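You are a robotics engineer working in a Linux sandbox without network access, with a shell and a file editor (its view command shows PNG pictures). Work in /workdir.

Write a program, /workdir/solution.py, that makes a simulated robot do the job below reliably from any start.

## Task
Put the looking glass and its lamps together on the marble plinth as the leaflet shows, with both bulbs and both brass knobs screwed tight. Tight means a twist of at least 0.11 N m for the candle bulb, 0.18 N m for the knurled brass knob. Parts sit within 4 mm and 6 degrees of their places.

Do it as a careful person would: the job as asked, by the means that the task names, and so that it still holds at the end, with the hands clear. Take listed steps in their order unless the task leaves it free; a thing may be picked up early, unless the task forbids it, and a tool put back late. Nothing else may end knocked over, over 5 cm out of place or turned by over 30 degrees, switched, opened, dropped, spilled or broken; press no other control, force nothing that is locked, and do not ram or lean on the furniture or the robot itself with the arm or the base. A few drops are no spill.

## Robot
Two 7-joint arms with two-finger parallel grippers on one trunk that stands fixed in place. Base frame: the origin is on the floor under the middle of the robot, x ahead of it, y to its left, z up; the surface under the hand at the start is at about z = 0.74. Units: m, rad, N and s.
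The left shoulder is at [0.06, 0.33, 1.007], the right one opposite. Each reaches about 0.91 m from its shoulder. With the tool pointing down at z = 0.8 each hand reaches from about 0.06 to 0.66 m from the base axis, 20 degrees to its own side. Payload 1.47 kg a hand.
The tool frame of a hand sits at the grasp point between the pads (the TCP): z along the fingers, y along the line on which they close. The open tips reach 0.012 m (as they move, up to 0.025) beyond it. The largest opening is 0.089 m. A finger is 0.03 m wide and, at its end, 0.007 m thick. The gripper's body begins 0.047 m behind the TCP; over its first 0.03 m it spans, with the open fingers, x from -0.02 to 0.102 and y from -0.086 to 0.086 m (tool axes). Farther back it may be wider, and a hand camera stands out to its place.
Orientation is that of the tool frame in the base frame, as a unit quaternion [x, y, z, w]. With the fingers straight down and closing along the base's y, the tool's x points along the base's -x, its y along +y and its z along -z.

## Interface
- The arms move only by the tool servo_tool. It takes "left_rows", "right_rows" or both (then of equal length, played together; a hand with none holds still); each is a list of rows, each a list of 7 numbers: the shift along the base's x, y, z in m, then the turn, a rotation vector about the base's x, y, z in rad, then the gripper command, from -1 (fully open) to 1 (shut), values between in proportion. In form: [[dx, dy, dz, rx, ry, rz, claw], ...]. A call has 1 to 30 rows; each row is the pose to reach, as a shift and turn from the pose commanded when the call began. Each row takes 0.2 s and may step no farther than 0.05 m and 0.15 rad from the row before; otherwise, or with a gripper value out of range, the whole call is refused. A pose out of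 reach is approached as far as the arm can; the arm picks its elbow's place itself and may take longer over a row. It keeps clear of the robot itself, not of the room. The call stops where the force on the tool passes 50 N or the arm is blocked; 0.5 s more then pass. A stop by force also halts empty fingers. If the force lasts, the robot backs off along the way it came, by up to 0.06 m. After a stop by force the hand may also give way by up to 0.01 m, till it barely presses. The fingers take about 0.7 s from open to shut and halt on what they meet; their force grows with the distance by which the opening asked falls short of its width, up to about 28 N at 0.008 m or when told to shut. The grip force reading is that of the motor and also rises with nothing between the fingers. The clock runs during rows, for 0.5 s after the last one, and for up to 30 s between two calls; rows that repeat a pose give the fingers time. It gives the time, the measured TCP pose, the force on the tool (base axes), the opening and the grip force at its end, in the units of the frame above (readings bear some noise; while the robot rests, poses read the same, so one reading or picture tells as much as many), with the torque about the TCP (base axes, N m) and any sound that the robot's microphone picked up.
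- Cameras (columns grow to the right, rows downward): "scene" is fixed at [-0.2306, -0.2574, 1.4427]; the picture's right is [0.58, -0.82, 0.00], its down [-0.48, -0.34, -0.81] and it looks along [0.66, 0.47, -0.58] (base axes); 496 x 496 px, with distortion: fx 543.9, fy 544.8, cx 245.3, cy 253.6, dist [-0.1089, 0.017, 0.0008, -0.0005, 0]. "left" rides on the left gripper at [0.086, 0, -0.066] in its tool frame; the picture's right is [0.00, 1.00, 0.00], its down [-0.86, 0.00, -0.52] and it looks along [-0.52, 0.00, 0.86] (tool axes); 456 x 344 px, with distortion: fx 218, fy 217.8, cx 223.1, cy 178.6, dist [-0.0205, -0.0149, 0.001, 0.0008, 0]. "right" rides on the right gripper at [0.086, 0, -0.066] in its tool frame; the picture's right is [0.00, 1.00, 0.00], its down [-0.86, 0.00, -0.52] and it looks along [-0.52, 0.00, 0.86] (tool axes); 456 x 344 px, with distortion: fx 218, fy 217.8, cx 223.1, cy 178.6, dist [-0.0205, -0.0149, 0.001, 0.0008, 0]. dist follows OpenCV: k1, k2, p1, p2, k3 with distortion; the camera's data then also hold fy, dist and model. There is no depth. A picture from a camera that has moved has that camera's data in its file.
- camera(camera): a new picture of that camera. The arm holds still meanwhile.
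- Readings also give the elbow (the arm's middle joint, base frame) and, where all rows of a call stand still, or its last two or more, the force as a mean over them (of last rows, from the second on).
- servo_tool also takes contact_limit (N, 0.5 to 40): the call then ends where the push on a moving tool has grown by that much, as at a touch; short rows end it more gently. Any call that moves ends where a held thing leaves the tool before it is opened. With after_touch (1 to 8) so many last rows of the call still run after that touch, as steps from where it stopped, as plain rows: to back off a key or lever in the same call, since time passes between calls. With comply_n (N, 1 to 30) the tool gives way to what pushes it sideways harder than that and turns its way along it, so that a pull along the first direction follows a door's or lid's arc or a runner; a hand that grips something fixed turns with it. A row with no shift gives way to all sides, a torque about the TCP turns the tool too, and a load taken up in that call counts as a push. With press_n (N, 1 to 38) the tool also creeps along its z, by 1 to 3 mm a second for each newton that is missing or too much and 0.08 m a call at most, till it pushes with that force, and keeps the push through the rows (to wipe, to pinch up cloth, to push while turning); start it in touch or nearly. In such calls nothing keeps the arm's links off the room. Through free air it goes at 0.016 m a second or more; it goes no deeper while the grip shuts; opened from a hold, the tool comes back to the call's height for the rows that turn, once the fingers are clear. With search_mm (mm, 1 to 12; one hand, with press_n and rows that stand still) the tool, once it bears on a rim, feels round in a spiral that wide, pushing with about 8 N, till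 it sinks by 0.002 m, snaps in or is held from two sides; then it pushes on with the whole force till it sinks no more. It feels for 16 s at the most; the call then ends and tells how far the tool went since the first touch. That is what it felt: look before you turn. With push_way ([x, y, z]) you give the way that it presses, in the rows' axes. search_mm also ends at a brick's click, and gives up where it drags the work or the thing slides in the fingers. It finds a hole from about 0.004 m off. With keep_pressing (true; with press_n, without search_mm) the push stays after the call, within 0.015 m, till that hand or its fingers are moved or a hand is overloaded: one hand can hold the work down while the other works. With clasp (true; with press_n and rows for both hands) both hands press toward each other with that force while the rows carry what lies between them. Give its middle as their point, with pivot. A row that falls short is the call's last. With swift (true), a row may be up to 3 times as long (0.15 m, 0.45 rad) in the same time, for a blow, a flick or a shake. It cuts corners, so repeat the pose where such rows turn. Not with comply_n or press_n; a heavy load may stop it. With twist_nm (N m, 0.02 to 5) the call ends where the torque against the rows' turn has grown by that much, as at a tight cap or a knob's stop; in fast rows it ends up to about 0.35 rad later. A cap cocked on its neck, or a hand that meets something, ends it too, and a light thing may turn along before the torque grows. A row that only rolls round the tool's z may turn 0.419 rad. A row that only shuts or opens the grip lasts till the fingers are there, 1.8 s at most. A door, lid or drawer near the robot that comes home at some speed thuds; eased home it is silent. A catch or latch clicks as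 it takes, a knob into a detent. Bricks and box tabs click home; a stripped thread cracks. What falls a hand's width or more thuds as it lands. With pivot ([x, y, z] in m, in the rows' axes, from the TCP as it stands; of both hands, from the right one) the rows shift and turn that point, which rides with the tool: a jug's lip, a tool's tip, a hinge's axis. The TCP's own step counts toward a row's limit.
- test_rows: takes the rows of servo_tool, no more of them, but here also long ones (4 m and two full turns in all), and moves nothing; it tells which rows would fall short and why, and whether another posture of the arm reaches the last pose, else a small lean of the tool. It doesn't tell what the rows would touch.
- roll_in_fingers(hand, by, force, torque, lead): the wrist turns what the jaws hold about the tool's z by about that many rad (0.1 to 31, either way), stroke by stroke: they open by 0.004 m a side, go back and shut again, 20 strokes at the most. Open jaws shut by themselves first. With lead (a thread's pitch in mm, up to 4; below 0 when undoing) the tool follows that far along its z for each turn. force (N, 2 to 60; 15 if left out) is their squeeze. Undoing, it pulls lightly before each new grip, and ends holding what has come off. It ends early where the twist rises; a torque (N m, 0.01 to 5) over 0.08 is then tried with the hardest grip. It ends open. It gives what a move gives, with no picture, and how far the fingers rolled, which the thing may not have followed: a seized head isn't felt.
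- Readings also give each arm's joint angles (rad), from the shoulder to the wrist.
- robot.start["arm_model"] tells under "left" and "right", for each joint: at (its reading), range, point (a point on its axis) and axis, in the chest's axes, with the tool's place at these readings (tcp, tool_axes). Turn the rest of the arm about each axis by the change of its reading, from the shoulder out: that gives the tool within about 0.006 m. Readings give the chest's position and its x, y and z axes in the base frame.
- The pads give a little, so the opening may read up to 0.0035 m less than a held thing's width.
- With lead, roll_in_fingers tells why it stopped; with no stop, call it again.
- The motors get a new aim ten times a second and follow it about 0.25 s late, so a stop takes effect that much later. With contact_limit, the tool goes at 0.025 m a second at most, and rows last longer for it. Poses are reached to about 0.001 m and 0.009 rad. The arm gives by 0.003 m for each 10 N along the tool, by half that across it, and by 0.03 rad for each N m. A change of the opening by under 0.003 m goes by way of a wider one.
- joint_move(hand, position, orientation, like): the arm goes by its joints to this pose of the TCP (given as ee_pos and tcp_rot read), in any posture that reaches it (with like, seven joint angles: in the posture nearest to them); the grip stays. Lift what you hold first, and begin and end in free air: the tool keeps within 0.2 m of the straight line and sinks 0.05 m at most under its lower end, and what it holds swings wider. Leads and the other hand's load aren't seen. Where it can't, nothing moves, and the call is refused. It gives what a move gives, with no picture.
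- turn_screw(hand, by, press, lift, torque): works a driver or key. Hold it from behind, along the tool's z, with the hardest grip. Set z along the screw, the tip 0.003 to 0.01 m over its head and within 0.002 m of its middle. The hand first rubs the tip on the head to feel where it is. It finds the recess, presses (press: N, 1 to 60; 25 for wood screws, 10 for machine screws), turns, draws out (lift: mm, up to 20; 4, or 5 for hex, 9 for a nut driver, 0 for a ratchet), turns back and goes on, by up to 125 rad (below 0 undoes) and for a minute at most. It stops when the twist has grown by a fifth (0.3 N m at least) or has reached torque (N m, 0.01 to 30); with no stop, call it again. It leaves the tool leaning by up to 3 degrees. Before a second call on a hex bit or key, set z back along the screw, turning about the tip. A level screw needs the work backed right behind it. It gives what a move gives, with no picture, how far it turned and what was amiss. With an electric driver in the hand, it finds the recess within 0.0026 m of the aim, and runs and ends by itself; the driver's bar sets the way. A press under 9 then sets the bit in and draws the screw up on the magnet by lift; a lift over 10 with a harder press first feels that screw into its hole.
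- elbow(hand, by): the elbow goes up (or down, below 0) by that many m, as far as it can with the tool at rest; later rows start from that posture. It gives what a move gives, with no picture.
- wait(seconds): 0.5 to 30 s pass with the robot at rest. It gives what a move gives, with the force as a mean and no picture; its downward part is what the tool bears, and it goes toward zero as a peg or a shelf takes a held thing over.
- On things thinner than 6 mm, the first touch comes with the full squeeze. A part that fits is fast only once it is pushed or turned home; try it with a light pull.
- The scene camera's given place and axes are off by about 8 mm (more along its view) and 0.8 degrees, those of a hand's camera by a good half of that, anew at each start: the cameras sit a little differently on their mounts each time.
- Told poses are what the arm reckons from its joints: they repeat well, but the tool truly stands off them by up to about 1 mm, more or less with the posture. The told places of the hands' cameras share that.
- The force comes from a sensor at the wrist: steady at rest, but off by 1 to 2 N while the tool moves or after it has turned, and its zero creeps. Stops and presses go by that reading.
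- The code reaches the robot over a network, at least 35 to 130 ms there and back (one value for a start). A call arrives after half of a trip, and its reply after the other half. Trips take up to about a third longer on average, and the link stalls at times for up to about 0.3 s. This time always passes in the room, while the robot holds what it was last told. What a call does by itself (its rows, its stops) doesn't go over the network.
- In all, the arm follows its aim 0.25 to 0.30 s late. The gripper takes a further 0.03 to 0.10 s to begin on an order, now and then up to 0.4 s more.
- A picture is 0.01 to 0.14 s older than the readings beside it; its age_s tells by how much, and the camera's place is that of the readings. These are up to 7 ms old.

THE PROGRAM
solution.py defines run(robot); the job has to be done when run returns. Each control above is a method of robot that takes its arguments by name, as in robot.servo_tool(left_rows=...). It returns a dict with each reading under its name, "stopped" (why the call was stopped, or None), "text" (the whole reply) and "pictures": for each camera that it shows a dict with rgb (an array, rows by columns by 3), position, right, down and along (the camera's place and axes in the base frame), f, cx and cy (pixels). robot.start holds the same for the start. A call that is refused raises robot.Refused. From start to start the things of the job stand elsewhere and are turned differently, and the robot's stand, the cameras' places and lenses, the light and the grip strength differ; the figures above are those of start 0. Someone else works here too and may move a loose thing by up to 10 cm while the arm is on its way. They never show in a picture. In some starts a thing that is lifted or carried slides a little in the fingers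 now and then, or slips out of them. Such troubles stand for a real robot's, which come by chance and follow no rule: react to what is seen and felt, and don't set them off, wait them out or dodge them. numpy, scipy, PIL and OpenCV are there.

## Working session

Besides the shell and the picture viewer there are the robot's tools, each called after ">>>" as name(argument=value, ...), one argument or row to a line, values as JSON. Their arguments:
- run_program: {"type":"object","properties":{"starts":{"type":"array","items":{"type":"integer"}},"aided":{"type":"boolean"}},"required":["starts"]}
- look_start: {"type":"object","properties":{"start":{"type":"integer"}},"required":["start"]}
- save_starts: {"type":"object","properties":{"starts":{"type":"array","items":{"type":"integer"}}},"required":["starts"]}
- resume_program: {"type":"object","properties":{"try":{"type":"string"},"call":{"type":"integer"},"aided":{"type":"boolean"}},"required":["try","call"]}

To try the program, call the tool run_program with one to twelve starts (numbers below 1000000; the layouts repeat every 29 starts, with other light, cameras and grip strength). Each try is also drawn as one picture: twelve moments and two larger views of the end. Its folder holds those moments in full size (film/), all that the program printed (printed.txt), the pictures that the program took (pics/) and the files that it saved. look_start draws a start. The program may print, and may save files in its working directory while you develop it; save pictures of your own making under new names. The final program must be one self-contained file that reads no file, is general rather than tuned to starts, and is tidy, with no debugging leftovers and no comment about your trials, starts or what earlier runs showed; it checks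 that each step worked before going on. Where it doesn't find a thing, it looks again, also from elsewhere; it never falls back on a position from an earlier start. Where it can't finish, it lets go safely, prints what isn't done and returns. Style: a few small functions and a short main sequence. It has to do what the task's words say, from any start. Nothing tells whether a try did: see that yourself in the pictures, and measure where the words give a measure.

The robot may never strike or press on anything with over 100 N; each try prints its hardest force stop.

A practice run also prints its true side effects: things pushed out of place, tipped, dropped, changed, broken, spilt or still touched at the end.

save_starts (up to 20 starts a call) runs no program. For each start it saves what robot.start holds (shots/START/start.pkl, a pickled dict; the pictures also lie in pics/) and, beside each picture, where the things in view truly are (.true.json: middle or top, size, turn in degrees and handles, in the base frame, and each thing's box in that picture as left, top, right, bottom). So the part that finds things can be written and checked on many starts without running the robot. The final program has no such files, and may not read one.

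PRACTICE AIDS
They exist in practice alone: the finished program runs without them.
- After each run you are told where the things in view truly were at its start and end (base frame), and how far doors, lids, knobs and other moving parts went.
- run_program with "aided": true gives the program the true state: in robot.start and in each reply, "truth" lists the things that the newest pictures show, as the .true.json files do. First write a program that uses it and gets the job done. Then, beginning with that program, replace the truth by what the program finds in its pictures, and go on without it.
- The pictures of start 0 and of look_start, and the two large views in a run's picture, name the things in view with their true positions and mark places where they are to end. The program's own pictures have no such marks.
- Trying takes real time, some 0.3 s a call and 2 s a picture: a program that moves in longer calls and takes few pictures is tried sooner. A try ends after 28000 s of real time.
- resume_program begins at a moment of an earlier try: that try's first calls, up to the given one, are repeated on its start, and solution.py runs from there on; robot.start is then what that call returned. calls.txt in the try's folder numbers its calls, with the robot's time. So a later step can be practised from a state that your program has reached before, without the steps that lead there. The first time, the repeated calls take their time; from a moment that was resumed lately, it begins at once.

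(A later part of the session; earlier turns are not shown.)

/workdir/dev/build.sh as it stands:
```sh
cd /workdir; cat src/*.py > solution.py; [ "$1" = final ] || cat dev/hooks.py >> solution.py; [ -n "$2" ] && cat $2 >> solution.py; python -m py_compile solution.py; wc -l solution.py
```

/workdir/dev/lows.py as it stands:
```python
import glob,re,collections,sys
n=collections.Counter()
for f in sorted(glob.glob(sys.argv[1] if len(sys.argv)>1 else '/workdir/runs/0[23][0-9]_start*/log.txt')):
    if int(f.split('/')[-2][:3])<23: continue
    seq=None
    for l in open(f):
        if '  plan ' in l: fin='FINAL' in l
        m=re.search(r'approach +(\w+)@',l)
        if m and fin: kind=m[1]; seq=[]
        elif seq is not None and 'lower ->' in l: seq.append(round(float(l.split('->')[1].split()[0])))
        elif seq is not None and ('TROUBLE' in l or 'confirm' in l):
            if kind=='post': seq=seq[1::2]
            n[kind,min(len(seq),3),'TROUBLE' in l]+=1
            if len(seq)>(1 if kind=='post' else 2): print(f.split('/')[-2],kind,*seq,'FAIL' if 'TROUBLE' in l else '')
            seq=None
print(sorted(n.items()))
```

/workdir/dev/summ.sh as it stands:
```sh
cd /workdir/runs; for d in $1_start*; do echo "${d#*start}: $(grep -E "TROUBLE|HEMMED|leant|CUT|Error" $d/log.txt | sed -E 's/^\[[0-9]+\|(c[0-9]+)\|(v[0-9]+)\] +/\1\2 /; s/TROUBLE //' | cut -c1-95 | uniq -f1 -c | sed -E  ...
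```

>>> run_program(
  starts=[201,6,9,129,113,66,108],
  aided=true,
)

```text
start 201: the program ran to its end; ended at 417 s after 231 calls; force stops 0; side effects: none; picture: runs/035_start201/film.png
truly, at the start (base frame, m): frosted lamp shade middle [0.489, -0.179, 0.805], turned -132.0 degrees; grooved post middle [0.375, 0.468, 0.758], turned -90.0 degrees; frosted lamp shade middle [0.333, -0.354, 0.766], turned -177.0 degrees; grooved post middle [0.375, 0.398, 0.758], turned -90.0 degrees; two-sided mirror pane middle [0.535, 0.403, 0.823], turned -90.0 degrees; top rail middle [0.303, 0.254, 0.756], turned 103.0 degrees; candle bulb middle [0.276, -0.032, 0.794], turned -6.0 degrees; knurled brass knob middle [0.252, -0.258, 0.762], turned 73.0 degrees; candle bulb middle [0.329, -0.099, 0.794], turned 159.0 degrees; knurled brass knob middle [0.231, -0.174, 0.754], turned 100.0 degrees; marble plinth middle [0.465, 0.118, 0.778], turned -90.0 degrees; green felt board middle [0.405, 0.118, 0.756], turned -90.0 degrees; looking glass leaflet middle [0.736, 0.134, 0.873], turned -91.0 degrees; pink t-shirt middle [0.684, -0.406, 0.781], its own corners (two of the hem, then the upper outer ends) [[0.765, -0.409, 0.745], [0.679, -0.429, 0.746], [0.664, -0.324, 0.755], [0.742, -0.465, 0.75]], the middle of its top edge [0.589, -0.352, 0.745], 16% lying open; small washing tub middle [0.69, -0.402, 0.785], turned 90.0 degrees
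truly, at the end (base frame, m): frosted lamp shade middle [0.489, -0.179, 0.805], turned -132.0 degrees; grooved post middle [0.375, 0.468, 0.758], turned -90.0 degrees; frosted lamp shade middle [0.32, 0.069, 0.805], turned -51.0 degrees; grooved post middle [0.375, 0.398, 0.758], turned -90.0 degrees; two-sided mirror pane middle [0.535, 0.403, 0.823], turned -90.0 degrees; top rail middle [0.303, 0.254, 0.756], turned 103.0 degrees; candle bulb middle [0.276, -0.032, 0.794], turned -6.0 degrees; knurled brass knob middle [0.252, -0.258, 0.762], turned 73.0 degrees; candle bulb middle [0.329, -0.099, 0.794], turned 159.0 degrees; knurled brass knob middle [0.231, -0.174, 0.754], turned 100.0 degrees; pink t-shirt middle [0.684, -0.406, 0.781], its own corners (two of the hem, then the upper outer ends) [[0.765, -0.409, 0.745], [0.679, -0.429, 0.746], [0.664, -0.324, 0.755], [0.742, -0.465, 0.75]], the middle of its top edge [0.589, -0.352, 0.745], 16% lying open; small washing tub middle [0.69, -0.402, 0.785], turned 90.0 degrees; looking glass leaflet middle [0.736, 0.134, 0.873], turned -91.0 degrees

start 6: the program ran to its end; ended at 881 s after 452 calls; force stops 0; side effects: none; picture: runs/035_start6/film.png
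truly, at the start (base frame, m): frosted lamp shade middle [0.264, 0.027, 0.805], turned -49.0 degrees; grooved post middle [0.375, 0.568, 0.758], turned -90.0 degrees; frosted lamp shade middle [0.409, -0.272, 0.766], turned 9.0 degrees; grooved post middle [0.375, 0.498, 0.758], turned -90.0 degrees; two-sided mirror pane middle [0.535, 0.503, 0.823], turned -90.0 degrees; top rail middle [0.254, 0.212, 0.756], turned 77.0 degrees; candle bulb middle [0.32, -0.198, 0.756], turned 17.0 degrees; knurled brass knob middle [0.446, 0.429, 0.762], turned 18.0 degrees; candle bulb middle [0.464, -0.027, 0.794], turned -133.0 degrees; knurled brass knob middle [0.624, 0.213, 0.755], turned 71.0 degrees; marble plinth middle [0.465, 0.218, 0.778], turned -90.0 degrees; green felt board middle [0.405, 0.218, 0.756], turned -90.0 degrees; pink t-shirt middle [0.684, -0.306, 0.781], its own corners (two of the hem, then the upper outer ends) [[0.765, -0.309, 0.745], [0.679, -0.329, 0.746], [0.663, -0.224, 0.755], [0.742, -0.365, 0.75]], the middle of its top edge [0.589, -0.252, 0.745], 16% lying open; small washing tub middle [0.69, -0.302, 0.785], turned 90.0 degrees; looking glass leaflet middle [0.734, 0.22, 0.873], turned -94.0 degrees
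truly, at the end (base frame, m): frosted lamp shade middle [0.264, 0.027, 0.805], turned -49.0 degrees; grooved post middle [0.375, 0.568, 0.758], turned -90.0 degrees; frosted lamp shade middle [0.409, -0.272, 0.766], turned 9.0 degrees; grooved post middle [0.321, 0.45, 0.848], turned 15.0 degrees; two-sided mirror pane middle [0.535, 0.503, 0.823], turned -90.0 degrees; top rail middle [0.254, 0.212, 0.756], turned 77.0 degrees; candle bulb middle [0.32, -0.199, 0.756], turned 17.0 degrees; knurled brass knob middle [0.446, 0.429, 0.762], turned 18.0 degrees; candle bulb middle [0.464, -0.027, 0.794], turned -133.0 degrees; knurled brass knob middle [0.52, -0.119, 0.762], turned 41.0 degrees; pink t-shirt middle [0.696, -0.323, 0.781], its own corners (two of the hem, then the upper outer ends) [[0.777, -0.32, 0.745], [0.694, -0.347, 0.746], [0.668, -0.244, 0.755], [0.759, -0.377, 0.75]], the middle of its top edge [0.597, -0.278, 0.746], 16% lying open; small washing tub middle [0.702, -0.319, 0.785], turned 95.0 degrees; looking glass leaflet middle [0.734, 0.22, 0.873], turned -94.0 degrees; marble plinth middle [0.465, 0.218, 0.778], turned -90.0 degrees
truly, parts that move: pedal bin lid turns from 0 (shut) to 94 (open) degrees: -0 at the start, -0 to -0 on the way, -0 at the end

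start 9: the program ran to its end; ended at 569 s after 274 calls; force stops 0; side effects: none; picture: runs/035_start9/film.png
truly, at the start (base frame, m): frosted lamp shade middle [0.434, -0.26, 0.766], turned 171.0 degrees; grooved post middle [0.375, 0.568, 0.758], turned -90.0 degrees; frosted lamp shade middle [0.25, 0.105, 0.805], turned -156.0 degrees; grooved post middle [0.375, 0.498, 0.758], turned -90.0 degrees; two-sided mirror pane middle [0.535, 0.503, 0.823], turned -90.0 degrees; top rail middle [0.276, 0.285, 0.756], turned -99.0 degrees; candle bulb middle [0.386, -0.086, 0.794], turned 28.0 degrees; knurled brass knob middle [0.371, 0.172, 0.762], turned 76.0 degrees; candle bulb middle [0.535, -0.189, 0.786], turned -136.0 degrees; knurled brass knob middle [0.555, 0.028, 0.762], turned 130.0 degrees; marble plinth middle [0.465, 0.218, 0.778], turned -90.0 degrees; green felt board middle [0.405, 0.218, 0.756], turned -90.0 degrees; looking glass leaflet middle [0.695, 0.159, 0.873], turned -91.0 degrees
truly, at the end (base frame, m): frosted lamp shade middle [0.329, 0.051, 0.805], turned -147.0 degrees; grooved post middle [0.375, 0.568, 0.758], turned -90.0 degrees; frosted lamp shade middle [0.25, 0.105, 0.805], turned -156.0 degrees; grooved post middle [0.375, 0.498, 0.758], turned -90.0 degrees; two-sided mirror pane middle [0.535, 0.503, 0.823], turned -90.0 degrees; top rail middle [0.276, 0.285, 0.756], turned -99.0 degrees; candle bulb middle [0.386, -0.086, 0.794], turned 28.0 degrees; knurled brass knob middle [0.371, 0.172, 0.762], turned 76.0 degrees; candle bulb middle [0.535, -0.189, 0.786], turned -136.0 degrees; knurled brass knob middle [0.555, 0.028, 0.762], turned 130.0 degrees; pink t-shirt middle [0.684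, -0.306, 0.781], its own corners (two of the hem, then the upper outer ends) [[0.765, -0.309, 0.745], [0.679, -0.329, 0.746], [0.663, -0.224, 0.755], [0.742, -0.365, 0.75]], the middle of its top edge [0.589, -0.252, 0.745], 16% lying open; small washing tub middle [0.69, -0.302, 0.785], turned 90.0 degrees; looking glass leaflet middle [0.695, 0.159, 0.873], turned -91.0 degrees; marble plinth middle [0.465, 0.218, 0.778], turned -90.0 degrees

start 129: the program ran to its end; ended at 597 s after 253 calls; force stops 0; side effects: none; picture: runs/035_start129/film.png
truly, at the start (base frame, m): frosted lamp shade middle [0.595, -0.313, 0.797], turned 80.0 degrees; grooved post middle [0.525, 0.518, 0.758], turned -90.0 degrees; frosted lamp shade middle [0.601, -0.162, 0.805], turned 111.0 degrees; grooved post middle [0.525, 0.448, 0.758], turned -90.0 degrees; two-sided mirror pane middle [0.685, 0.453, 0.823], turned -90.0 degrees; top rail middle [0.508, 0.226, 0.756], turned 100.0 degrees; candle bulb middle [0.729, -0.174, 0.786], turned 118.0 degrees; knurled brass knob middle [0.373, 0.315, 0.754], turned 74.0 degrees; candle bulb middle [0.417, -0.125, 0.794], turned 178.0 degrees; knurled brass knob middle [0.534, -0.129, 0.762], turned -87.0 degrees; green felt board middle [0.555, 0.168, 0.756], turned -90.0 degrees; marble plinth middle [0.615, 0.168, 0.778], turned -90.0 degrees
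truly, at the end (base frame, m): frosted lamp shade middle [0.595, -0.313, 0.797], turned 80.0 degrees; grooved post middle [0.525, 0.518, 0.758], turned -90.0 degrees; frosted lamp shade middle [0.601, -0.162, 0.805], turned 111.0 degrees; grooved post middle [0.525, 0.448, 0.758], turned -90.0 degrees; two-sided mirror pane middle [0.685, 0.453, 0.823], turned -90.0 degrees; top rail middle [0.508, 0.226, 0.756], turned 100.0 degrees; candle bulb middle [0.615, 0.034, 0.836], turned -47.0 degrees; knurled brass knob middle [0.373, 0.315, 0.754], turned 74.0 degrees; candle bulb middle [0.615, 0.302, 0.837], turned 12.0 degrees; knurled brass knob middle [0.534, -0.129, 0.762], turned -87.0 degrees; pink t-shirt middle [0.834, -0.356, 0.781], its own corners (two of the hem, then the upper outer ends) [[0.915, -0.359, 0.745], [0.829, -0.379, 0.746], [0.814, -0.274, 0.755], [0.892, -0.415, 0.75]], the middle of its top edge [0.739, -0.302, 0.745], 16% lying open; small washing tub middle [0.84, -0.352, 0.785], turned 90.0 degrees; marble plinth middle [0.615, 0.168, 0.778], turned -90.0 degrees

start 113: the program ran to its end; ended at 543 s after 260 calls; force stops 0; side effects: none; picture: runs/035_start113/film.png
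truly, at the start (base frame, m): frosted lamp shade middle [0.547, -0.101, 0.805], turned 80.0 degrees; grooved post middle [0.375, 0.518, 0.758], turned -90.0 degrees; frosted lamp shade middle [0.385, -0.301, 0.797], turned -144.0 degrees; grooved post middle [0.375, 0.448, 0.758], turned -90.0 degrees; two-sided mirror pane middle [0.535, 0.453, 0.823], turned -90.0 degrees; top rail middle [0.26, 0.26, 0.756], turned -55.0 degrees; candle bulb middle [0.371, 0.151, 0.794], turned -169.0 degrees; knurled brass knob middle [0.55, 0.212, 0.762], turned 148.0 degrees; candle bulb middle [0.273, -0.148, 0.794], turned -172.0 degrees; knurled brass knob middle [0.398, -0.035, 0.762], turned -14.0 degrees; marble plinth middle [0.465, 0.168, 0.778], turned -90.0 degrees; green felt board middle [0.405, 0.168, 0.756], turned -90.0 degrees; looking glass leaflet middle [0.71, 0.188, 0.873], turned -90.0 degrees; pink t-shirt middle [0.684, -0.356, 0.781], its own corners (two of the hem, then the upper outer ends) [[0.765, -0.359, 0.745], [0.679, -0.379, 0.746], [0.664, -0.274, 0.755], [0.742, -0.415, 0.75]], the middle of its top edge [0.589, -0.302, 0.745], 16% lying open; small washing tub middle [0.69, -0.352, 0.785], turned 90.0 degrees
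truly, at the end (base frame, m): frosted lamp shade middle [0.547, -0.101, 0.805], turned 80.0 degrees; grooved post middle [0.375, 0.518, 0.758], turned -90.0 degrees; frosted lamp shade middle [0.385, -0.301, 0.797], turned -144.0 degrees; grooved post middle [0.375, 0.448, 0.758], turned -90.0 degrees; two-sided mirror pane middle [0.535, 0.453, 0.823], turned -90.0 degrees; top rail middle [0.26, 0.26, 0.756], turned -55.0 degrees; candle bulb middle [0.465, 0.035, 0.836], turned 146.0 degrees; knurled brass knob middle [0.55, 0.212, 0.762], turned 148.0 degrees; candle bulb middle [0.464, 0.303, 0.836], turned -67.0 degrees; knurled brass knob middle [0.398, -0.035, 0.762], turned -14.0 degrees; pink t-shirt middle [0.684, -0.356, 0.781], its own corners (two of the hem, then the upper outer ends) [[0.765, -0.359, 0.745], [0.679, -0.379, 0.746], [0.664, -0.274, 0.755], [0.742, -0.415, 0.75]], the middle of its top edge [0.589, -0.302, 0.745], 16% lying open; small washing tub middle [0.69, -0.352, 0.785], turned 90.0 degrees; looking glass leaflet middle [0.71, 0.188, 0.873], turned -90.0 degrees

start 66: the program ran to its end; ended at 607 s after 261 calls; force stops 0; side effects: none; picture: runs/035_start66/film.png
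truly, at the start (base frame, m): frosted lamp shade middle [0.433, -0.184, 0.805], turned -13.0 degrees; grooved post middle [0.425, 0.468, 0.758], turned -90.0 degrees; frosted lamp shade middle [0.58, -0.173, 0.805], turned 135.0 degrees; grooved post middle [0.425, 0.398, 0.758], turned -90.0 degrees; two-sided mirror pane middle [0.585, 0.403, 0.823], turned -90.0 degrees; top rail middle [0.414, 0.21, 0.756], turned -92.0 degrees; candle bulb middle [0.403, -0.279, 0.786], turned 70.0 degrees; knurled brass knob middle [0.398, 0.0, 0.762], turned -152.0 degrees; candle bulb middle [0.309, -0.164, 0.794], turned -141.0 degrees; knurled brass knob middle [0.352, 0.059, 0.762], turned 170.0 degrees; green felt board middle [0.455, 0.118, 0.756], turned -90.0 degrees; marble plinth middle [0.515, 0.118, 0.778], turned -90.0 degrees
truly, at the end (base frame, m): frosted lamp shade middle [0.433, -0.184, 0.805], turned -13.0 degrees; grooved post middle [0.425, 0.468, 0.758], turned -90.0 degrees; frosted lamp shade middle [0.58, -0.173, 0.805], turned 135.0 degrees; grooved post middle [0.425, 0.398, 0.758], turned -90.0 degrees; two-sided mirror pane middle [0.585, 0.403, 0.823], turned -90.0 degrees; top rail middle [0.414, 0.21, 0.756], turned -92.0 degrees; candle bulb middle [0.515, 0.252, 0.836], turned -86.0 degrees; knurled brass knob middle [0.398, 0.0, 0.762], turned -152.0 degrees; candle bulb middle [0.515, -0.016, 0.837], turned 42.0 degrees; knurled brass knob middle [0.352, 0.059, 0.762], turned 170.0 degrees; pink t-shirt middle [0.734, -0.406, 0.781], its own corners (two of the hem, then the upper outer ends) [[0.815, -0.409, 0.745], [0.729, -0.429, 0.746], [0.714, -0.324, 0.755], [0.792, -0.465, 0.75]], the middle of its top edge [0.639, -0.352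, 0.745], 16% lying open; small washing tub middle [0.74, -0.402, 0.785], turned 90.0 degrees; looking glass leaflet middle [0.773, 0.219, 0.873], turned -84.0 degrees

start 108: the program ran to its end; ended at 556 s after 235 calls; force stops 0; side effects: none; picture: runs/035_start108/film.png
truly, at the start (base frame, m): frosted lamp shade middle [0.422, -0.21, 0.805], turned -68.0 degrees; grooved post middle [0.425, 0.468, 0.758], turned -90.0 degrees; frosted lamp shade middle [0.565, -0.134, 0.805], turned 81.0 degrees; grooved post middle [0.425, 0.398, 0.758], turned -90.0 degrees; two-sided mirror pane middle [0.585, 0.403, 0.823], turned -90.0 degrees; top rail middle [0.348, 0.301, 0.756], turned -176.0 degrees; candle bulb middle [0.603, 0.037, 0.794], turned -103.0 degrees; knurled brass knob middle [0.312, -0.057, 0.762], turned -31.0 degrees; candle bulb middle [0.657, -0.031, 0.766], turned -152.0 degrees; knurled brass knob middle [0.303, 0.061, 0.762], turned -161.0 degrees; marble plinth middle [0.515, 0.118, 0.778], turned -90.0 degrees; green felt board middle [0.455, 0.118, 0.756], turned -90.0 degrees; looking glass leaflet middle [0.764, 0.125, 0.873], turned -87.0 degrees
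truly, at the end (base frame, m): frosted lamp shade middle [0.422, -0.21, 0.805], turned -68.0 degrees; grooved post middle [0.425, 0.468, 0.758], turned -90.0 degrees; frosted lamp shade middle [0.565, -0.134, 0.805], turned 81.0 degrees; grooved post middle [0.425, 0.398, 0.758], turned -90.0 degrees; two-sided mirror pane middle [0.585, 0.403, 0.823], turned -90.0 degrees; top rail middle [0.348, 0.301, 0.756], turned -176.0 degrees; candle bulb middle [0.515, -0.016, 0.837], turned 169.0 degrees; knurled brass knob middle [0.312, -0.057, 0.762], turned -31.0 degrees; candle bulb middle [0.515, 0.252, 0.836], turned -40.0 degrees; knurled brass knob middle [0.303, 0.061, 0.762], turned -161.0 degrees; pink t-shirt middle [0.734, -0.406, 0.781], its own corners (two of the hem, then the upper outer ends) [[0.815, -0.409, 0.745], [0.729, -0.429, 0.746], [0.714, -0.324, 0.755], [0.792, -0.465, 0.75]], the middle of its top edge [0.639, -0.352, 0.745], 16% lying open; small washing tub middle [0.74, -0.402, 0.785], turned 90.0 degrees
```

```bash
cd /workdir; for s in 201 6 9; do echo "== $s"; grep -E "WEDGED|FREED|TROUBLE|DRAW|approach|Error|CUT" runs/035_start$s/log.txt | sed -E 's/ +/ /g; s/^\[[0-9]+\|/[/; s/like.*//' | cut -c1-110 | head -24; done;  for s in 129 113 66 108; do echo "== $s"; grep -E "HELD|TROUBLE|screw|Error|CUT" runs/035_start$s/log.txt | sed -E 's/bulb@\[[^]]*\] lean [0-9.]+//; s/ +/ /g; s/^\[[0-9]+\|/[/' | cut -c1-110; done; python dev/lows.py '/workdir/runs/035_*/log.txt'
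```

```text
== 201
[c122|v34] approach shade@[ 0.3335 -0.3526 0.7665] lean 90.2 ERR [0.5 1.4 0.5] true tilt 90 
[c141|v34] WEDGED shade
[c178|v43] approach REPLAN shade@[0.3935 0.0566 0.7746] lean 89.9 ERR [ 0.5 -0.4 0.6] true tilt 90 
[c185|v44] TROUBLE the hand met something on its way to the shade
[c185|v44] DRAW OUT shade@[0.3934 0.0569 0.7748] lean 90.0 ERR [ 0.4 -0.1 0.8] true tilt 90
[c218|v50] approach shade@[0.371 0.0562 0.7755] lean 89.9 ERR [-0. 0.2 0.5] true tilt 90 
[c229|v50] FREED shade
== 6
[c123|v34] approach post@[0.3749 0.4982 0.758 ] lean 90.0 ERR [-0.1 0.2 0. ] true tilt 90 yaw -87.4/-90.0 
[c141|v34] WEDGED post
[c178|v43] approach REPLAN post@[0.41 0.1445 0.758 ] lean 90.0 ERR [ 0. -0.5 0. ] true tilt 90 yaw 1.5/-180.0 
[c185|v44] TROUBLE the hand met something on its way to the post
[c185|v44] DRAW OUT post@[0.4099 0.1445 0.758 ] lean 90.0 ERR [-0.1 -0.5 0. ] true tilt 90 yaw -168.6/-180.0
[c215|v49] approach REPLAN post@[0.3939 0.1443 0.758 ] lean 90.0 ERR [-0.1 0.3 0. ] true tilt 90 yaw 178.3/-18
[c220|v50] TROUBLE the post is not where it was seen
[c260|v60] approach post@[0.3551 0.2356 0.758 ] lean 90.0 ERR [0.1 1.6 0. ] true tilt 90 yaw -97.2/-180.0 
[c264|v60] TROUBLE the post slipped out of the fingers
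[c304|v70] approach post@[0.3476 0.2355 0.758 ] lean 90.0 ERR [-0.4 -0.5 0. ] true tilt 90 yaw -0.4/-180.0 
[c314|v70] FREED post
[c342|v76] approach knob@[0.6229 0.213 0.7544] lean 113.0 ERR [-1.1 -0. -0.6] true tilt 111 
[c361|v76] WEDGED knob
[c398|v85] approach REPLAN knob@[0.4073 0.2471 0.761 ] lean 91.8 ERR [0.3 0.1 0. ] true tilt 95 
[c405|v86] TROUBLE the hand met something on its way to the knob
[c405|v86] DRAW OUT knob@[0.4073 0.2469 0.7616] lean 95.7 ERR [ 0.3 -0.1 0.6] true tilt 95
[c439|v92] approach knob@[0.3925 0.2495 0.7612] lean 96.5 ERR [ 0.5 -0.5 0.2] true tilt 95 
[c450|v92] FREED knob
== 9
[c124|v34] approach shade@[ 0.4348 -0.2592 0.7666] lean 90.0 ERR [0.8 0.8 0.6] true tilt 90 
[c143|v34] WEDGED shade
[c181|v43] approach REPLAN shade@[0.3933 0.2777 0.7754] lean 91.1 ERR [0.3 0.7 0.4] true tilt 90 
[c190|v44] TROUBLE the hand met something on its way to the shade
[c190|v44] DRAW OUT shade@[0.3935 0.2774 0.7756] lean 90.8 ERR [0.5 0.4 0.6] true tilt 90
[c220|v49] approach REPLAN shade@[0.386 0.2778 0.7753] lean 91.0 ERR [ 1. -0.2 0.3] true tilt 90 
[c229|v50] TROUBLE the hand met something on its way to the shade
[c229|v50] DRAW OUT shade@[0.3862 0.2777 0.7752] lean 90.9 ERR [ 1.2 -0.3 1.2] true tilt 90
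[c262|v56] approach shade@[0.366 0.2776 0.7748] lean 90.1 ERR [ 1. -0.4 0.8] true tilt 90 
[c272|v56] FREED shade
== 129
[c170|v41] HELD askew 0.0 ERR [ 0.7 0.2 -0. ] true tilt 0 w 0.0344 F [0.1, -0.1, 0.1]
[c177|v42] HELD centred ERR [1.1 0.3 0.3] true tilt 0 w 0.0344 F [-0.5, 0.2, 0.4]
[c179|v42] screw -> True dz -6.7
[c235|v51] HELD askew 1.6 ERR [ 1.3 0.2 -0.6] true tilt 0 w 0.034 F [-0.6, 2.9, -1.7]
[c243|v52] HELD centred ERR [ 0.3 -0.4 -0. ] true tilt 0 w 0.034 F [-0.3, -0.6, 0.1]
[c246|v52] screw -> True dz -6.9
== 113
[c134|v35] HELD askew 0.0 ERR [0. 0.4 0.1] true tilt 0 w 0.034 F [-3.4, -0.8, -1.8]
[c141|v36] HELD centred ERR [0.8 0.4 1.3] true tilt 0 w 0.034 F [-0.9, 0.5, 0.6]
[c143|v36] screw -> True dz -7.9
[c243|v45] HELD askew 4.4 ERR [ 0.3 -1. 0.6] true tilt 5 w 0.034 F [0.1, -0.5, -0.1]
[c251|v46] HELD centred ERR [1.3 0.7 1.7] true tilt 0 w 0.034 F [-0.7, 1.0, 0.7]
[c253|v46] screw -> True dz -5.9
== 66
[c133|v35] HELD askew 0.0 ERR [ 0.3 -0.3 0.2] true tilt 0 w 0.0345 F [-1.1, 0.9, 0.3]
[c140|v36] HELD centred ERR [ 0.3 -0.2 0.3] true tilt 0 w 0.0345 F [0.1, 0.4, 0.0]
[c143|v36] screw -> True dz -7.1
[c244|v51] HELD askew 2.8 ERR [0.4 0.2 0.8] true tilt 5 w 0.0339 F [0.2, 0.1, 0.0]
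[c252|v52] HELD centred ERR [ 0.5 -0. 1.9] true tilt 0 w 0.0339 F [-0.8, 0.5, 1.0]
[c254|v52] screw -> True dz -7.0
== 108
[c132|v35] HELD askew 0.0 ERR [ 0.2 -0.2 0.3] true tilt 0 w 0.0344 F [-1.1, -1.2, -0.2]
[c139|v36] HELD centred ERR [0.2 0.8 1. ] true tilt 0 w 0.0344 F [-1.5, -0.6, 0.0]
[c142|v36] screw -> True dz -7.8
[c219|v51] HELD askew 0.0 ERR [0.9 0.1 0.1] true tilt 0 w 0.0344 F [0.1, 0.0, -0.1]
[c226|v52] HELD centred ERR [0.5 0.8 0.6] true tilt 0 w 0.0344 F [1.5, -1.1, 0.6]
[c228|v52] screw -> True dz -7.6
035_start113 bulb 17 18 18 18 17 18 17 18 18 18 18 18 18 18 13 13 15 15 14 18 10 
035_start129 bulb 14 13 15 17 12 7 
035_start66 bulb 15 18 18 14 18 12 14 14 10 
[(('bulb', 1, False), 5), (('bulb', 3, False), 3)]
```

```bash
cd /workdir && sh dev/build.sh final && wc -l solution.py && awk 'length>120' solution.py; ls runs | tail -20
```

```text
1290 solution.py
1290 solution.py
            top = shift(*apply(part.pose, part.kind.middle)) @ shift(z=part.kind.width / 2) @ turn(z=heading(axis) + side)
032_start209
032_start210
032_start211
033_start129
033_start148
033_start208
033_start209
033_start210
033_start5
034_start0
034_start5
034_start6
034_start9
035_start108
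035_start113
035_start129
035_start201
035_start6
035_start66
035_start9
```

```bash
cd /workdir && cat src/a_base.py src/d_arm.py
```

```text
"""Puts the looking glass and its lamps together on the marble plinth, in the leaflet's order.

The hand cameras find the parts by colour and outline. A part that lies down, or that the left hand
cannot take from above, is first stood on a free spot; the left hand then fits it by feel.
Poses are 4x4 matrices in the base frame. A part's frame is at its foot, with z along its axis.
"""
import itertools
import re
from contextlib import suppress
from dataclasses import dataclass
from functools import cache, cached_property, partial

import cv2
import numpy as np
from scipy import ndimage
from scipy.spatial import ConvexHull, KDTree
from scipy.spatial.transform import Rotation


class Trouble(Exception):
    """A step did not work."""


class HemmedIn(Trouble):
    """The fingers cannot get round a part."""


# ---------------------------------------------------------------- poses

def shift(x=0.0, y=0.0, z=0.0):
    pose = np.eye(4)
    pose[:3, 3] = x, y, z
    return pose


def twist(step):
    """The pose for a shift and a rotation vector."""
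    pose = shift(*step[:3])
    pose[:3, :3] = cv2.Rodrigues(np.array(step[3:], float))[0]
    return pose


def turn(x=0.0, y=0.0, z=0.0):
    return twist(np.r_[0, 0, 0, np.radians([x, y, z])])


def gap(start, end):
    """The shift and rotation vector from one pose to another."""
    return np.r_[end[:3, 3] - start[:3, 3], Rotation.from_matrix(end[:3, :3] @ start[:3, :3].T).as_rotvec()]


def moved(pose, step):
    return shift(*pose[:3, 3]) @ twist(step) @ shift(*-pose[:3, 3]) @ pose


def apply(pose, points):
    return points @ pose[:3, :3].T + pose[:3, 3]


def heading(vector):
    return np.degrees(np.arctan2(vector[1], vector[0]))


def lean(pose):
    return np.degrees(np.arccos(np.clip(pose[2, 2], -1, 1)))


inv, norm = np.linalg.inv, np.linalg.norm
DOWN = turn(x=180)


# ---------------------------------------------------------------- shapes

def box(x, y, z):
    """The corners of a box; each span is a half width or a (low, high) pair, in mm."""
    return np.array(list(itertools.product(*[(-s, s) if np.isscalar(s) else s for s in (x, y, z)]))) / 1000


def lathe(*rings, y=0):
    """Points on a round body, from (height, radius) pairs in mm."""
    angles = np.radians(np.arange(0, 360, 12))
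    return np.array([(r * np.cos(a), y + r * np.sin(a), h) for h, r in rings for a in angles]) / 1000


def distance(faces, points):
    """How far points are, at least, from a convex body; below 0 inside it."""
    return (points @ faces[:, :3].T + faces[:, 3]).max(-1)


def faces_of(piece):
    return np.unique(ConvexHull(np.r_[piece, piece - [0, 0, 1e-4]]).equations.round(5), axis=0)


GREEN, GREY, WHITE, CREAM, PINK, TAN, BRASS, WOOD, RUST = (1 << i for i in range(9))
TABLE, FELT, MARBLE = 0.740, 0.748, 0.778


@dataclass(eq=False)
class Kind:
    """The shape and looks of a kind of thing, and how it is held."""
    name: str
    colours: list       # of each piece; 0 where only its edges tell
    pieces: list        # convex, the main one first
    width: float = 0    # between the fingers
    hold: float = 0     # height of the TCP over the foot when it is held from above
    waist: float = 0    # height of the pads when it is held from the side
    symmetry: int = 15  # a turn about its axis, in degrees, that leaves it the same

    @property
    def gape(self):
        return self.width + 0.018

    @property
    def points(self):
        return np.vstack(self.pieces)

    @cached_property
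    def faces(self):
        return [faces_of(piece) for piece in self.pieces]

    def distance(self, points):
        return np.min([distance(faces, points) for faces in self.faces], 0)

    @cached_property
    def cloud(self):
        """Points all over its surface."""
        spans = [np.linspace(a, b, int((b - a) / 0.007) + 2) for a, b in zip(self.points.min(0), self.points.max(0))]
        points = np.array(list(itertools.product(*spans)))
        return np.r_[points[abs(self.distance(points) + 0.002) < 0.003], self.points[::3]]

    @property
    def main_pieces(self):
        """Those that have the main colour."""
        return self.pieces[:self.colours.count(self.colours[0])]

    @cached_property
    def middle(self):
        points = np.vstack(self.main_pieces)
        return (points.min(0) + points.max(0)) / 2


PLINTH = Kind("plinth", [WHITE] + [0, 0, 0] * 2, [box(45, 170, 0)] + [piece for s in (1, -1) for piece in (
    box(10.4, (74 * s - 10.4, 74 * s + 10.4), 0), lathe((0, 31), (3, 31), y=134 * s),
    lathe((10, 11.8), (30, 11.8), y=134 * s))])
SOCKETS = Kind("sockets", [BRASS, BRASS], [lathe((38, 31), (46, 31), y=y) for y in (134, -134)])
BULB = Kind("bulb", [CREAM | WHITE, 0], [
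    lathe((18.5, 7.8), (25, 11.1), (35, 14.7), (45, 16.9), (52, 17.3), (62, 16.6), (68, 15.3), (75, 12.9),
          (85, 8.3), (92, 2.4)),
    lathe((0, 3.5), (3, 6.3), (18.5, 6.7))], 0.035, 0.063, 0.052)
SHADE = Kind("shade", [PINK], [lathe((0, 27), (115, 27))], 0.054, 0.105, 0.065)
POST = Kind("post", [WOOD, BRASS | TAN], [box(10, 10, (0, 174)), lathe((174, 3), (200, 3))], 0.020, 0.168, 0.090, 360)
PANE = Kind("pane", [0, 0], [box(69, 3.2, (150, 150)), box(69, 3, (0, 150))], 0.006, 0.140, 0, 180)
STAND = Kind("stand", [TAN | BRASS], [box(45, 18, (0, 24))])
RAIL = Kind("rail", [WOOD], [box(90, 12, (0, 16))], 0.024, 0.027, 0, 180)
KNOB = Kind("knob", [BRASS, BRASS], [lathe((12, 10), (14.5, 13), (23, 13), (27.5, 7), (29.3, 1)),
                                     lathe((0, 8.2), (12, 8.2))], 0.026, 0.035, 0.020)
ROUND = BULB, SHADE, KNOB


# ---------------------------------------------------------------- arms

FULL_OPENING, TRAVEL_HEIGHT, WRIST = 0.0889, 1.05, np.array([0, 0, -0.25])
HOUSING = np.array([[75, 0, 0], [69, 30, 18], [63, 60, 36], [0, 120, 78]]) / 1000    # left of, along and over the elbow


class Arm:
    """An arm with its gripper and camera. `aim` is the pose last commanded, `load` the part held (tool frame)."""

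    def __init__(self, robot, side):
        self.robot, self.side, self.reply = robot, side, robot.start
        model, chest = robot.start["arm_model"][side], np.array(robot.start["chest axes"])
        self.zero, self.limits = np.array(model["at"]), np.array(model["range"]) + [0.06, -0.06]
        self.axes, self.pivots = model["axis"] @ chest, model["point"] @ chest + robot.start["chest position"]
        self.axes /= norm(self.axes, axis=1)[:, None]
        self.shoulder, self.outward = self.pivots[0], np.sign(self.pivots[0, 1])
        self.home = self.aim = self.pose
        self.lane = -0.22, 0.55             # how far toward its own side the wrist may go, near the trunk
        self.corner = 0.08, 0.44, 1.35      # of the clothes rail on the left wall
        self.mount = shift(0.0863, 0, -0.066) @ turn(y=-31.13) @ turn(z=90)
        self.claw, self.load, self.white = -1.0, None, None

    @property
    def pose(self):
        rotation = Rotation.from_quat(self.reply[self.side + "_tcp_rot"])
        return twist([*self.reply[self.side + "_ee_pos"], *rotation.as_rotvec()])

    @property
    def opening(self):
        return self.reply[self.side + "_gripper_width"]

    @property
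    def joints(self):
        return np.array(self.reply[self.side + "_joint angles"])

    def forward(self, joints):
        """The tool's pose and the joints' axes and pivots at these angles."""
        link, axes, pivots = shift(), [], []
        for axis, pivot, angle in zip(self.axes, self.pivots, joints - self.zero):
            axes.append(link[:3, :3] @ axis)
            pivots.append(apply(link, pivot))
            link = link @ twist([*pivot, *axis * angle]) @ shift(*-pivot)
        return link @ self.home, np.array(axes), np.array(pivots)

    def inverse(self, pose, joints):
        """Joint angles for a pose, from a guess whose third angle is kept; None if the arm would be fully stretched."""
        for _ in range(30):
            tool, axes, pivots = self.forward(joints)
            miss = gap(tool, pose) * [1, 1, 1, 0.3, 0.3, 0.3]
            if norm(miss) < 3e-4:
                span = norm(pivots[3] - pivots[0]) + norm(pivots[5] - pivots[3])
                return joints if 0.17 < norm(pivots[5] - pivots[0]) < span - 0.008 and abs(joints[6]) < 2.95 else None
            rates = np.c_[np.cross(axes, tool[:3, 3] - pivots), 0.3 * axes]
            rates[2] = 0
            step = rates @ np.linalg.solve(rates.T @ rates + 1e-4 * np.eye(6), miss)
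            joints = joints + step / max(1, abs(step[:6]).max() / 0.4)
            joints = np.r_[np.clip(joints[:6], *self.limits[:6].T), (joints[6] + np.pi) % (2 * np.pi) - np.pi]

    def elbow_room(self, joints):
        """How far the forearm's housing, which bulges to the elbow's left, is from the corner that it keeps out of."""
        _, axes, pivots = self.forward(joints)
        housing = pivots[3] + HOUSING @ [axes[3], -axes[4], np.cross(axes[3], axes[4])]
        return norm(np.clip(housing - self.corner, [0, -1, -1], [1, 0, 1]), axis=1).min() - 0.065

    def posture(self, pose):
        """Joint angles for a pose, or None. The elbow is up, and swung inward where that gives it more room."""
        wrist = apply(pose, WRIST) - self.shoulder
        guess = np.array([-self.outward * np.radians(heading(wrist)), 0, 0, 1.9, 0, 1.2, 0])
        guess[6] = self.outward * gap(self.forward(guess)[0], pose)[5]
        joints = self.inverse(pose, guess) if norm(wrist) < 0.73 else None
        for _ in range(3):
            if joints is None or self.elbow_room(joints) > 0.08:
                return joints
            swung = self.inverse(pose, joints + np.sign(joints[1]) * np.array([0.3, 0, -0.3, 0, 0, 0, 0]))
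            if swung is None or swung[1] * joints[1] < 0 or self.elbow_room(swung) < self.elbow_room(joints):
                break
            joints = swung
        return joints if self.elbow_room(joints) > 0.03 else None

    def call(self, control, **arguments):
        """Runs a control and gives why it stopped, if it did."""
        try:
            self.reply = getattr(self.robot, control)(**arguments)
        except self.robot.Refused as refusal:
            raise Trouble(f"{control} was refused: {refusal}") from None
        if self.load and self.opening < self.load.kind.width / 2:
            lost, self.load, self.aim = self.load.kind, None, self.pose
            self.grip(lost.width)
            raise Trouble(f"the {lost.name} slipped out of the fingers")
        return self.reply["stopped"]

    def glide(self, *poses, step=0.025, touch=None):
        """Moves straight through poses; with `touch`, only until the push grows by that many N. Tells if it did."""
        way, limit = [self.aim], {"contact_limit": touch} if touch else {}
        for pose in poses:
            start, whole = way[-1], gap(way[-1], pose)
            count = int(np.ceil(max(norm(whole[:3]), norm(whole[3:]) / 4) / step - 1e-3))
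            way += [moved(start, whole * (i + 1) / count) for i in range(count)]
        for first in range(0, len(way) - 1, 30):
            rows = [[*gap(self.aim, pose).tolist(), self.claw] for pose in way[first + 1:first + 31]]
            stopped = self.call("servo_tool", **{self.side + "_rows": rows}, **limit)
            if not stopped:
                self.aim = way[first + len(rows)]
            elif "row's line" in stopped:
                start, end = way[first + int(re.search(r"row (\d+)", stopped)[1]) - 1:][:2]
                row = gap(start, end)
                along = gap(start, self.pose)[:3] @ row[:3] / (row[:3] @ row[:3] + 1e-12)
                self.aim = moved(start, np.r_[row[:3] * along, row[3:] * np.clip(along, 0, 1)])
                return True
            else:
                self.aim = self.pose
                if "blocked" in stopped and not touch:
                    self.glide(way[first], touch=10)
                raise Trouble(stopped)
        return False

    def jump(self, pose):
        """Goes to a pose by the joints."""
        joints, orientation = self.posture(pose), Rotation.from_matrix(pose[:3, :3]).as_quat()
        if joints is None:
            raise Trouble("a pose is out of reach")
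        stopped = self.call("joint_move", hand=self.side, position=pose[:3, 3].tolist(),
                            orientation=orientation.tolist(), like=joints.tolist())
        self.aim = self.pose if stopped else pose
        if stopped:
            raise Trouble(stopped)

    def route(self, joints, poses, count):
        """Joint angles on the way from these through poses, so many to each; none if a pose is out of reach."""
        stops = [joints, *map(self.posture, poses)]
        if any(stop is None for stop in stops):
            return []
        return list(np.vstack(np.linspace(stops[:-1], stops[1:], count + 1)[1:]))

    def risk(self, poses, height):
        """Grows as the elbow lacks room, or the tool sinks under a height, if the arm jumps through these poses."""
        return max((max(0, 0.03 - self.elbow_room(q), (height - 0.02 - self.forward(q)[0][2, 3]) / 3)
                    for q in self.route(self.joints, poses, 8)), default=np.inf)

    def within_reach(self, pose, most):
        """This pose, drawn toward the middle of the arm's range as need be; unchanged if `most` is too little."""
        out = (apply(pose, WRIST) - self.shoulder) * [1, 1, 0]
        direction = np.sign(0.45 - norm(out)) * out / norm(out)
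        drawn = (shift(*direction * pull) @ pose for pull in np.arange(0, most, 0.015))
        return next((p for p in drawn if self.posture(p) is not None), pose)

    def climb(self, pose, height):
        """Poses from this one up to a height."""
        way = [pose]
        while way[-1][2, 3] < height - 0.001:
            way.append(self.within_reach(shift(z=min(0.05, height - way[-1][2, 3])) @ way[-1], 0.05))
        return way

    def in_lane(self, pose):
        """Whether the wrist is clear of the trunk, the other arm and the wall."""
        ahead, aside, _ = apply(pose, WRIST) * [1, self.outward, 1]
        inner, outer = self.lane[0], self.lane[1] + np.clip(ahead - 0.42, 0, 0.08)
        return ahead > 0.19 and inner < aside < outer and pose[1, 3] * self.outward > inner - 0.05

    def can_descend(self, pose):
        """Whether the arm can come straight down to a pose and back off again in one posture."""
        joints = self.posture(pose)
        above, behind = self.climb(shift(z=0.06) @ pose, 1.11), self.climb(pose @ shift(z=-0.04), TRAVEL_HEIGHT)
        way = self.route(joints, above + behind[::-1], 2)
        return bool(way) and all(self.elbow_room(q) > 0.03 and abs(q[5]) > 0.12 and abs(q[6]) < 2.7 for q in way)

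    def reaches(self, pose, obstacles):
        """Whether the hand can work at a pose, with the forearm clear of obstacles."""
        joints = self.posture(pose) if self.in_lane(pose) else None
        if joints is None:
            return False
        forearm = np.linspace(*self.forward(joints)[2][[5, 3]], 9)
        return forearm[0, 2] > TABLE + 0.09 and obstacles.query(forearm)[0].min() > 0.075 and self.can_descend(pose)

    def detours(self, pose, height):
        """Yields lists of stops on the way to a pose, the most direct first."""
        yield [pose]
        halfway = self.climb(self.forward((self.joints + self.posture(pose)) / 2)[0], height)[-1]
        asides = [shift(x, y) for y in (0, -0.1, -0.2, -0.3) for x in (0, 0.07, -0.07, 0.14)]
        yield from ([aside @ halfway, pose] for aside in asides)
        yield from ([aside @ self.aim, aside @ pose, pose] for aside in asides)

    def travel(self, pose, height=TRAVEL_HEIGHT):
        """Goes up to a height, across by a way that leaves the elbow room, and down to a pose."""
        self.glide(*self.climb(self.aim, height))
        *way, top = self.climb(pose, height)
        best, least = [], max(0.018, 0.032 - self.elbow_room(self.joints))
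        for stops in self.detours(top, height) if self.posture(top) is not None else []:
            if least and (risk := self.risk(stops, height)) < least:
                best, least = stops, risk
        if not best:
            raise Trouble("a pose is out of reach")
        for stop in best:
            self.jump(stop)
        self.glide(*way[::-1])

    def hop(self, pose):
        """Goes to a pose without rising if the hand stays near it all the way; else travels there."""
        strays = [norm(gap(pose, self.forward(q)[0])[:3]) for q in self.route(self.joints, [pose], 8)]
        direct = self.risk([pose], pose[2, 3]) == 0 and max(strays) < 0.1
        (self.jump if direct else self.travel)(pose)

    def unfold(self):
        """Reaches straight ahead, which draws the elbow forward, and takes up the usual posture."""
        (x, y, z), unwind = self.aim[:3, 3], -self.outward * self.joints[6] / 3
        ahead = moved(self.aim, [0.62 - x, np.clip(y, -0.3, 0.3) - y, 1.07 - z, 0, 0, unwind])
        self.glide(self.within_reach(ahead, 0.1))
        self.jump(self.aim)

    def park(self):
        rest = shift(0.62, 0.48 * self.outward, 1.07) @ DOWN
        if norm(gap(self.aim, rest)) > 0.01:
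            self.travel(rest)

    def grip(self, opening):
        before, self.claw = self.claw, max(1 - 2 * opening / FULL_OPENING, -1.0)
        if self.claw != before:
            self.call("servo_tool", **{self.side + "_rows": [[0.0] * 6 + [self.claw]]})

    def look(self):
        self.call("wait", seconds=0.5)
        return View(self, self.robot.camera(camera=self.side)["pictures"][self.side])

    def bring(self, *poses, **how):
        """Glides so that the part held goes through these poses."""
        return self.glide(*[pose @ inv(self.load.pose) for pose in poses], **how)

    def let_go(self):
        kind, self.load = self.load.kind, None
        self.grip(kind.width + 0.005)
        self.grip(kind.gape)
```

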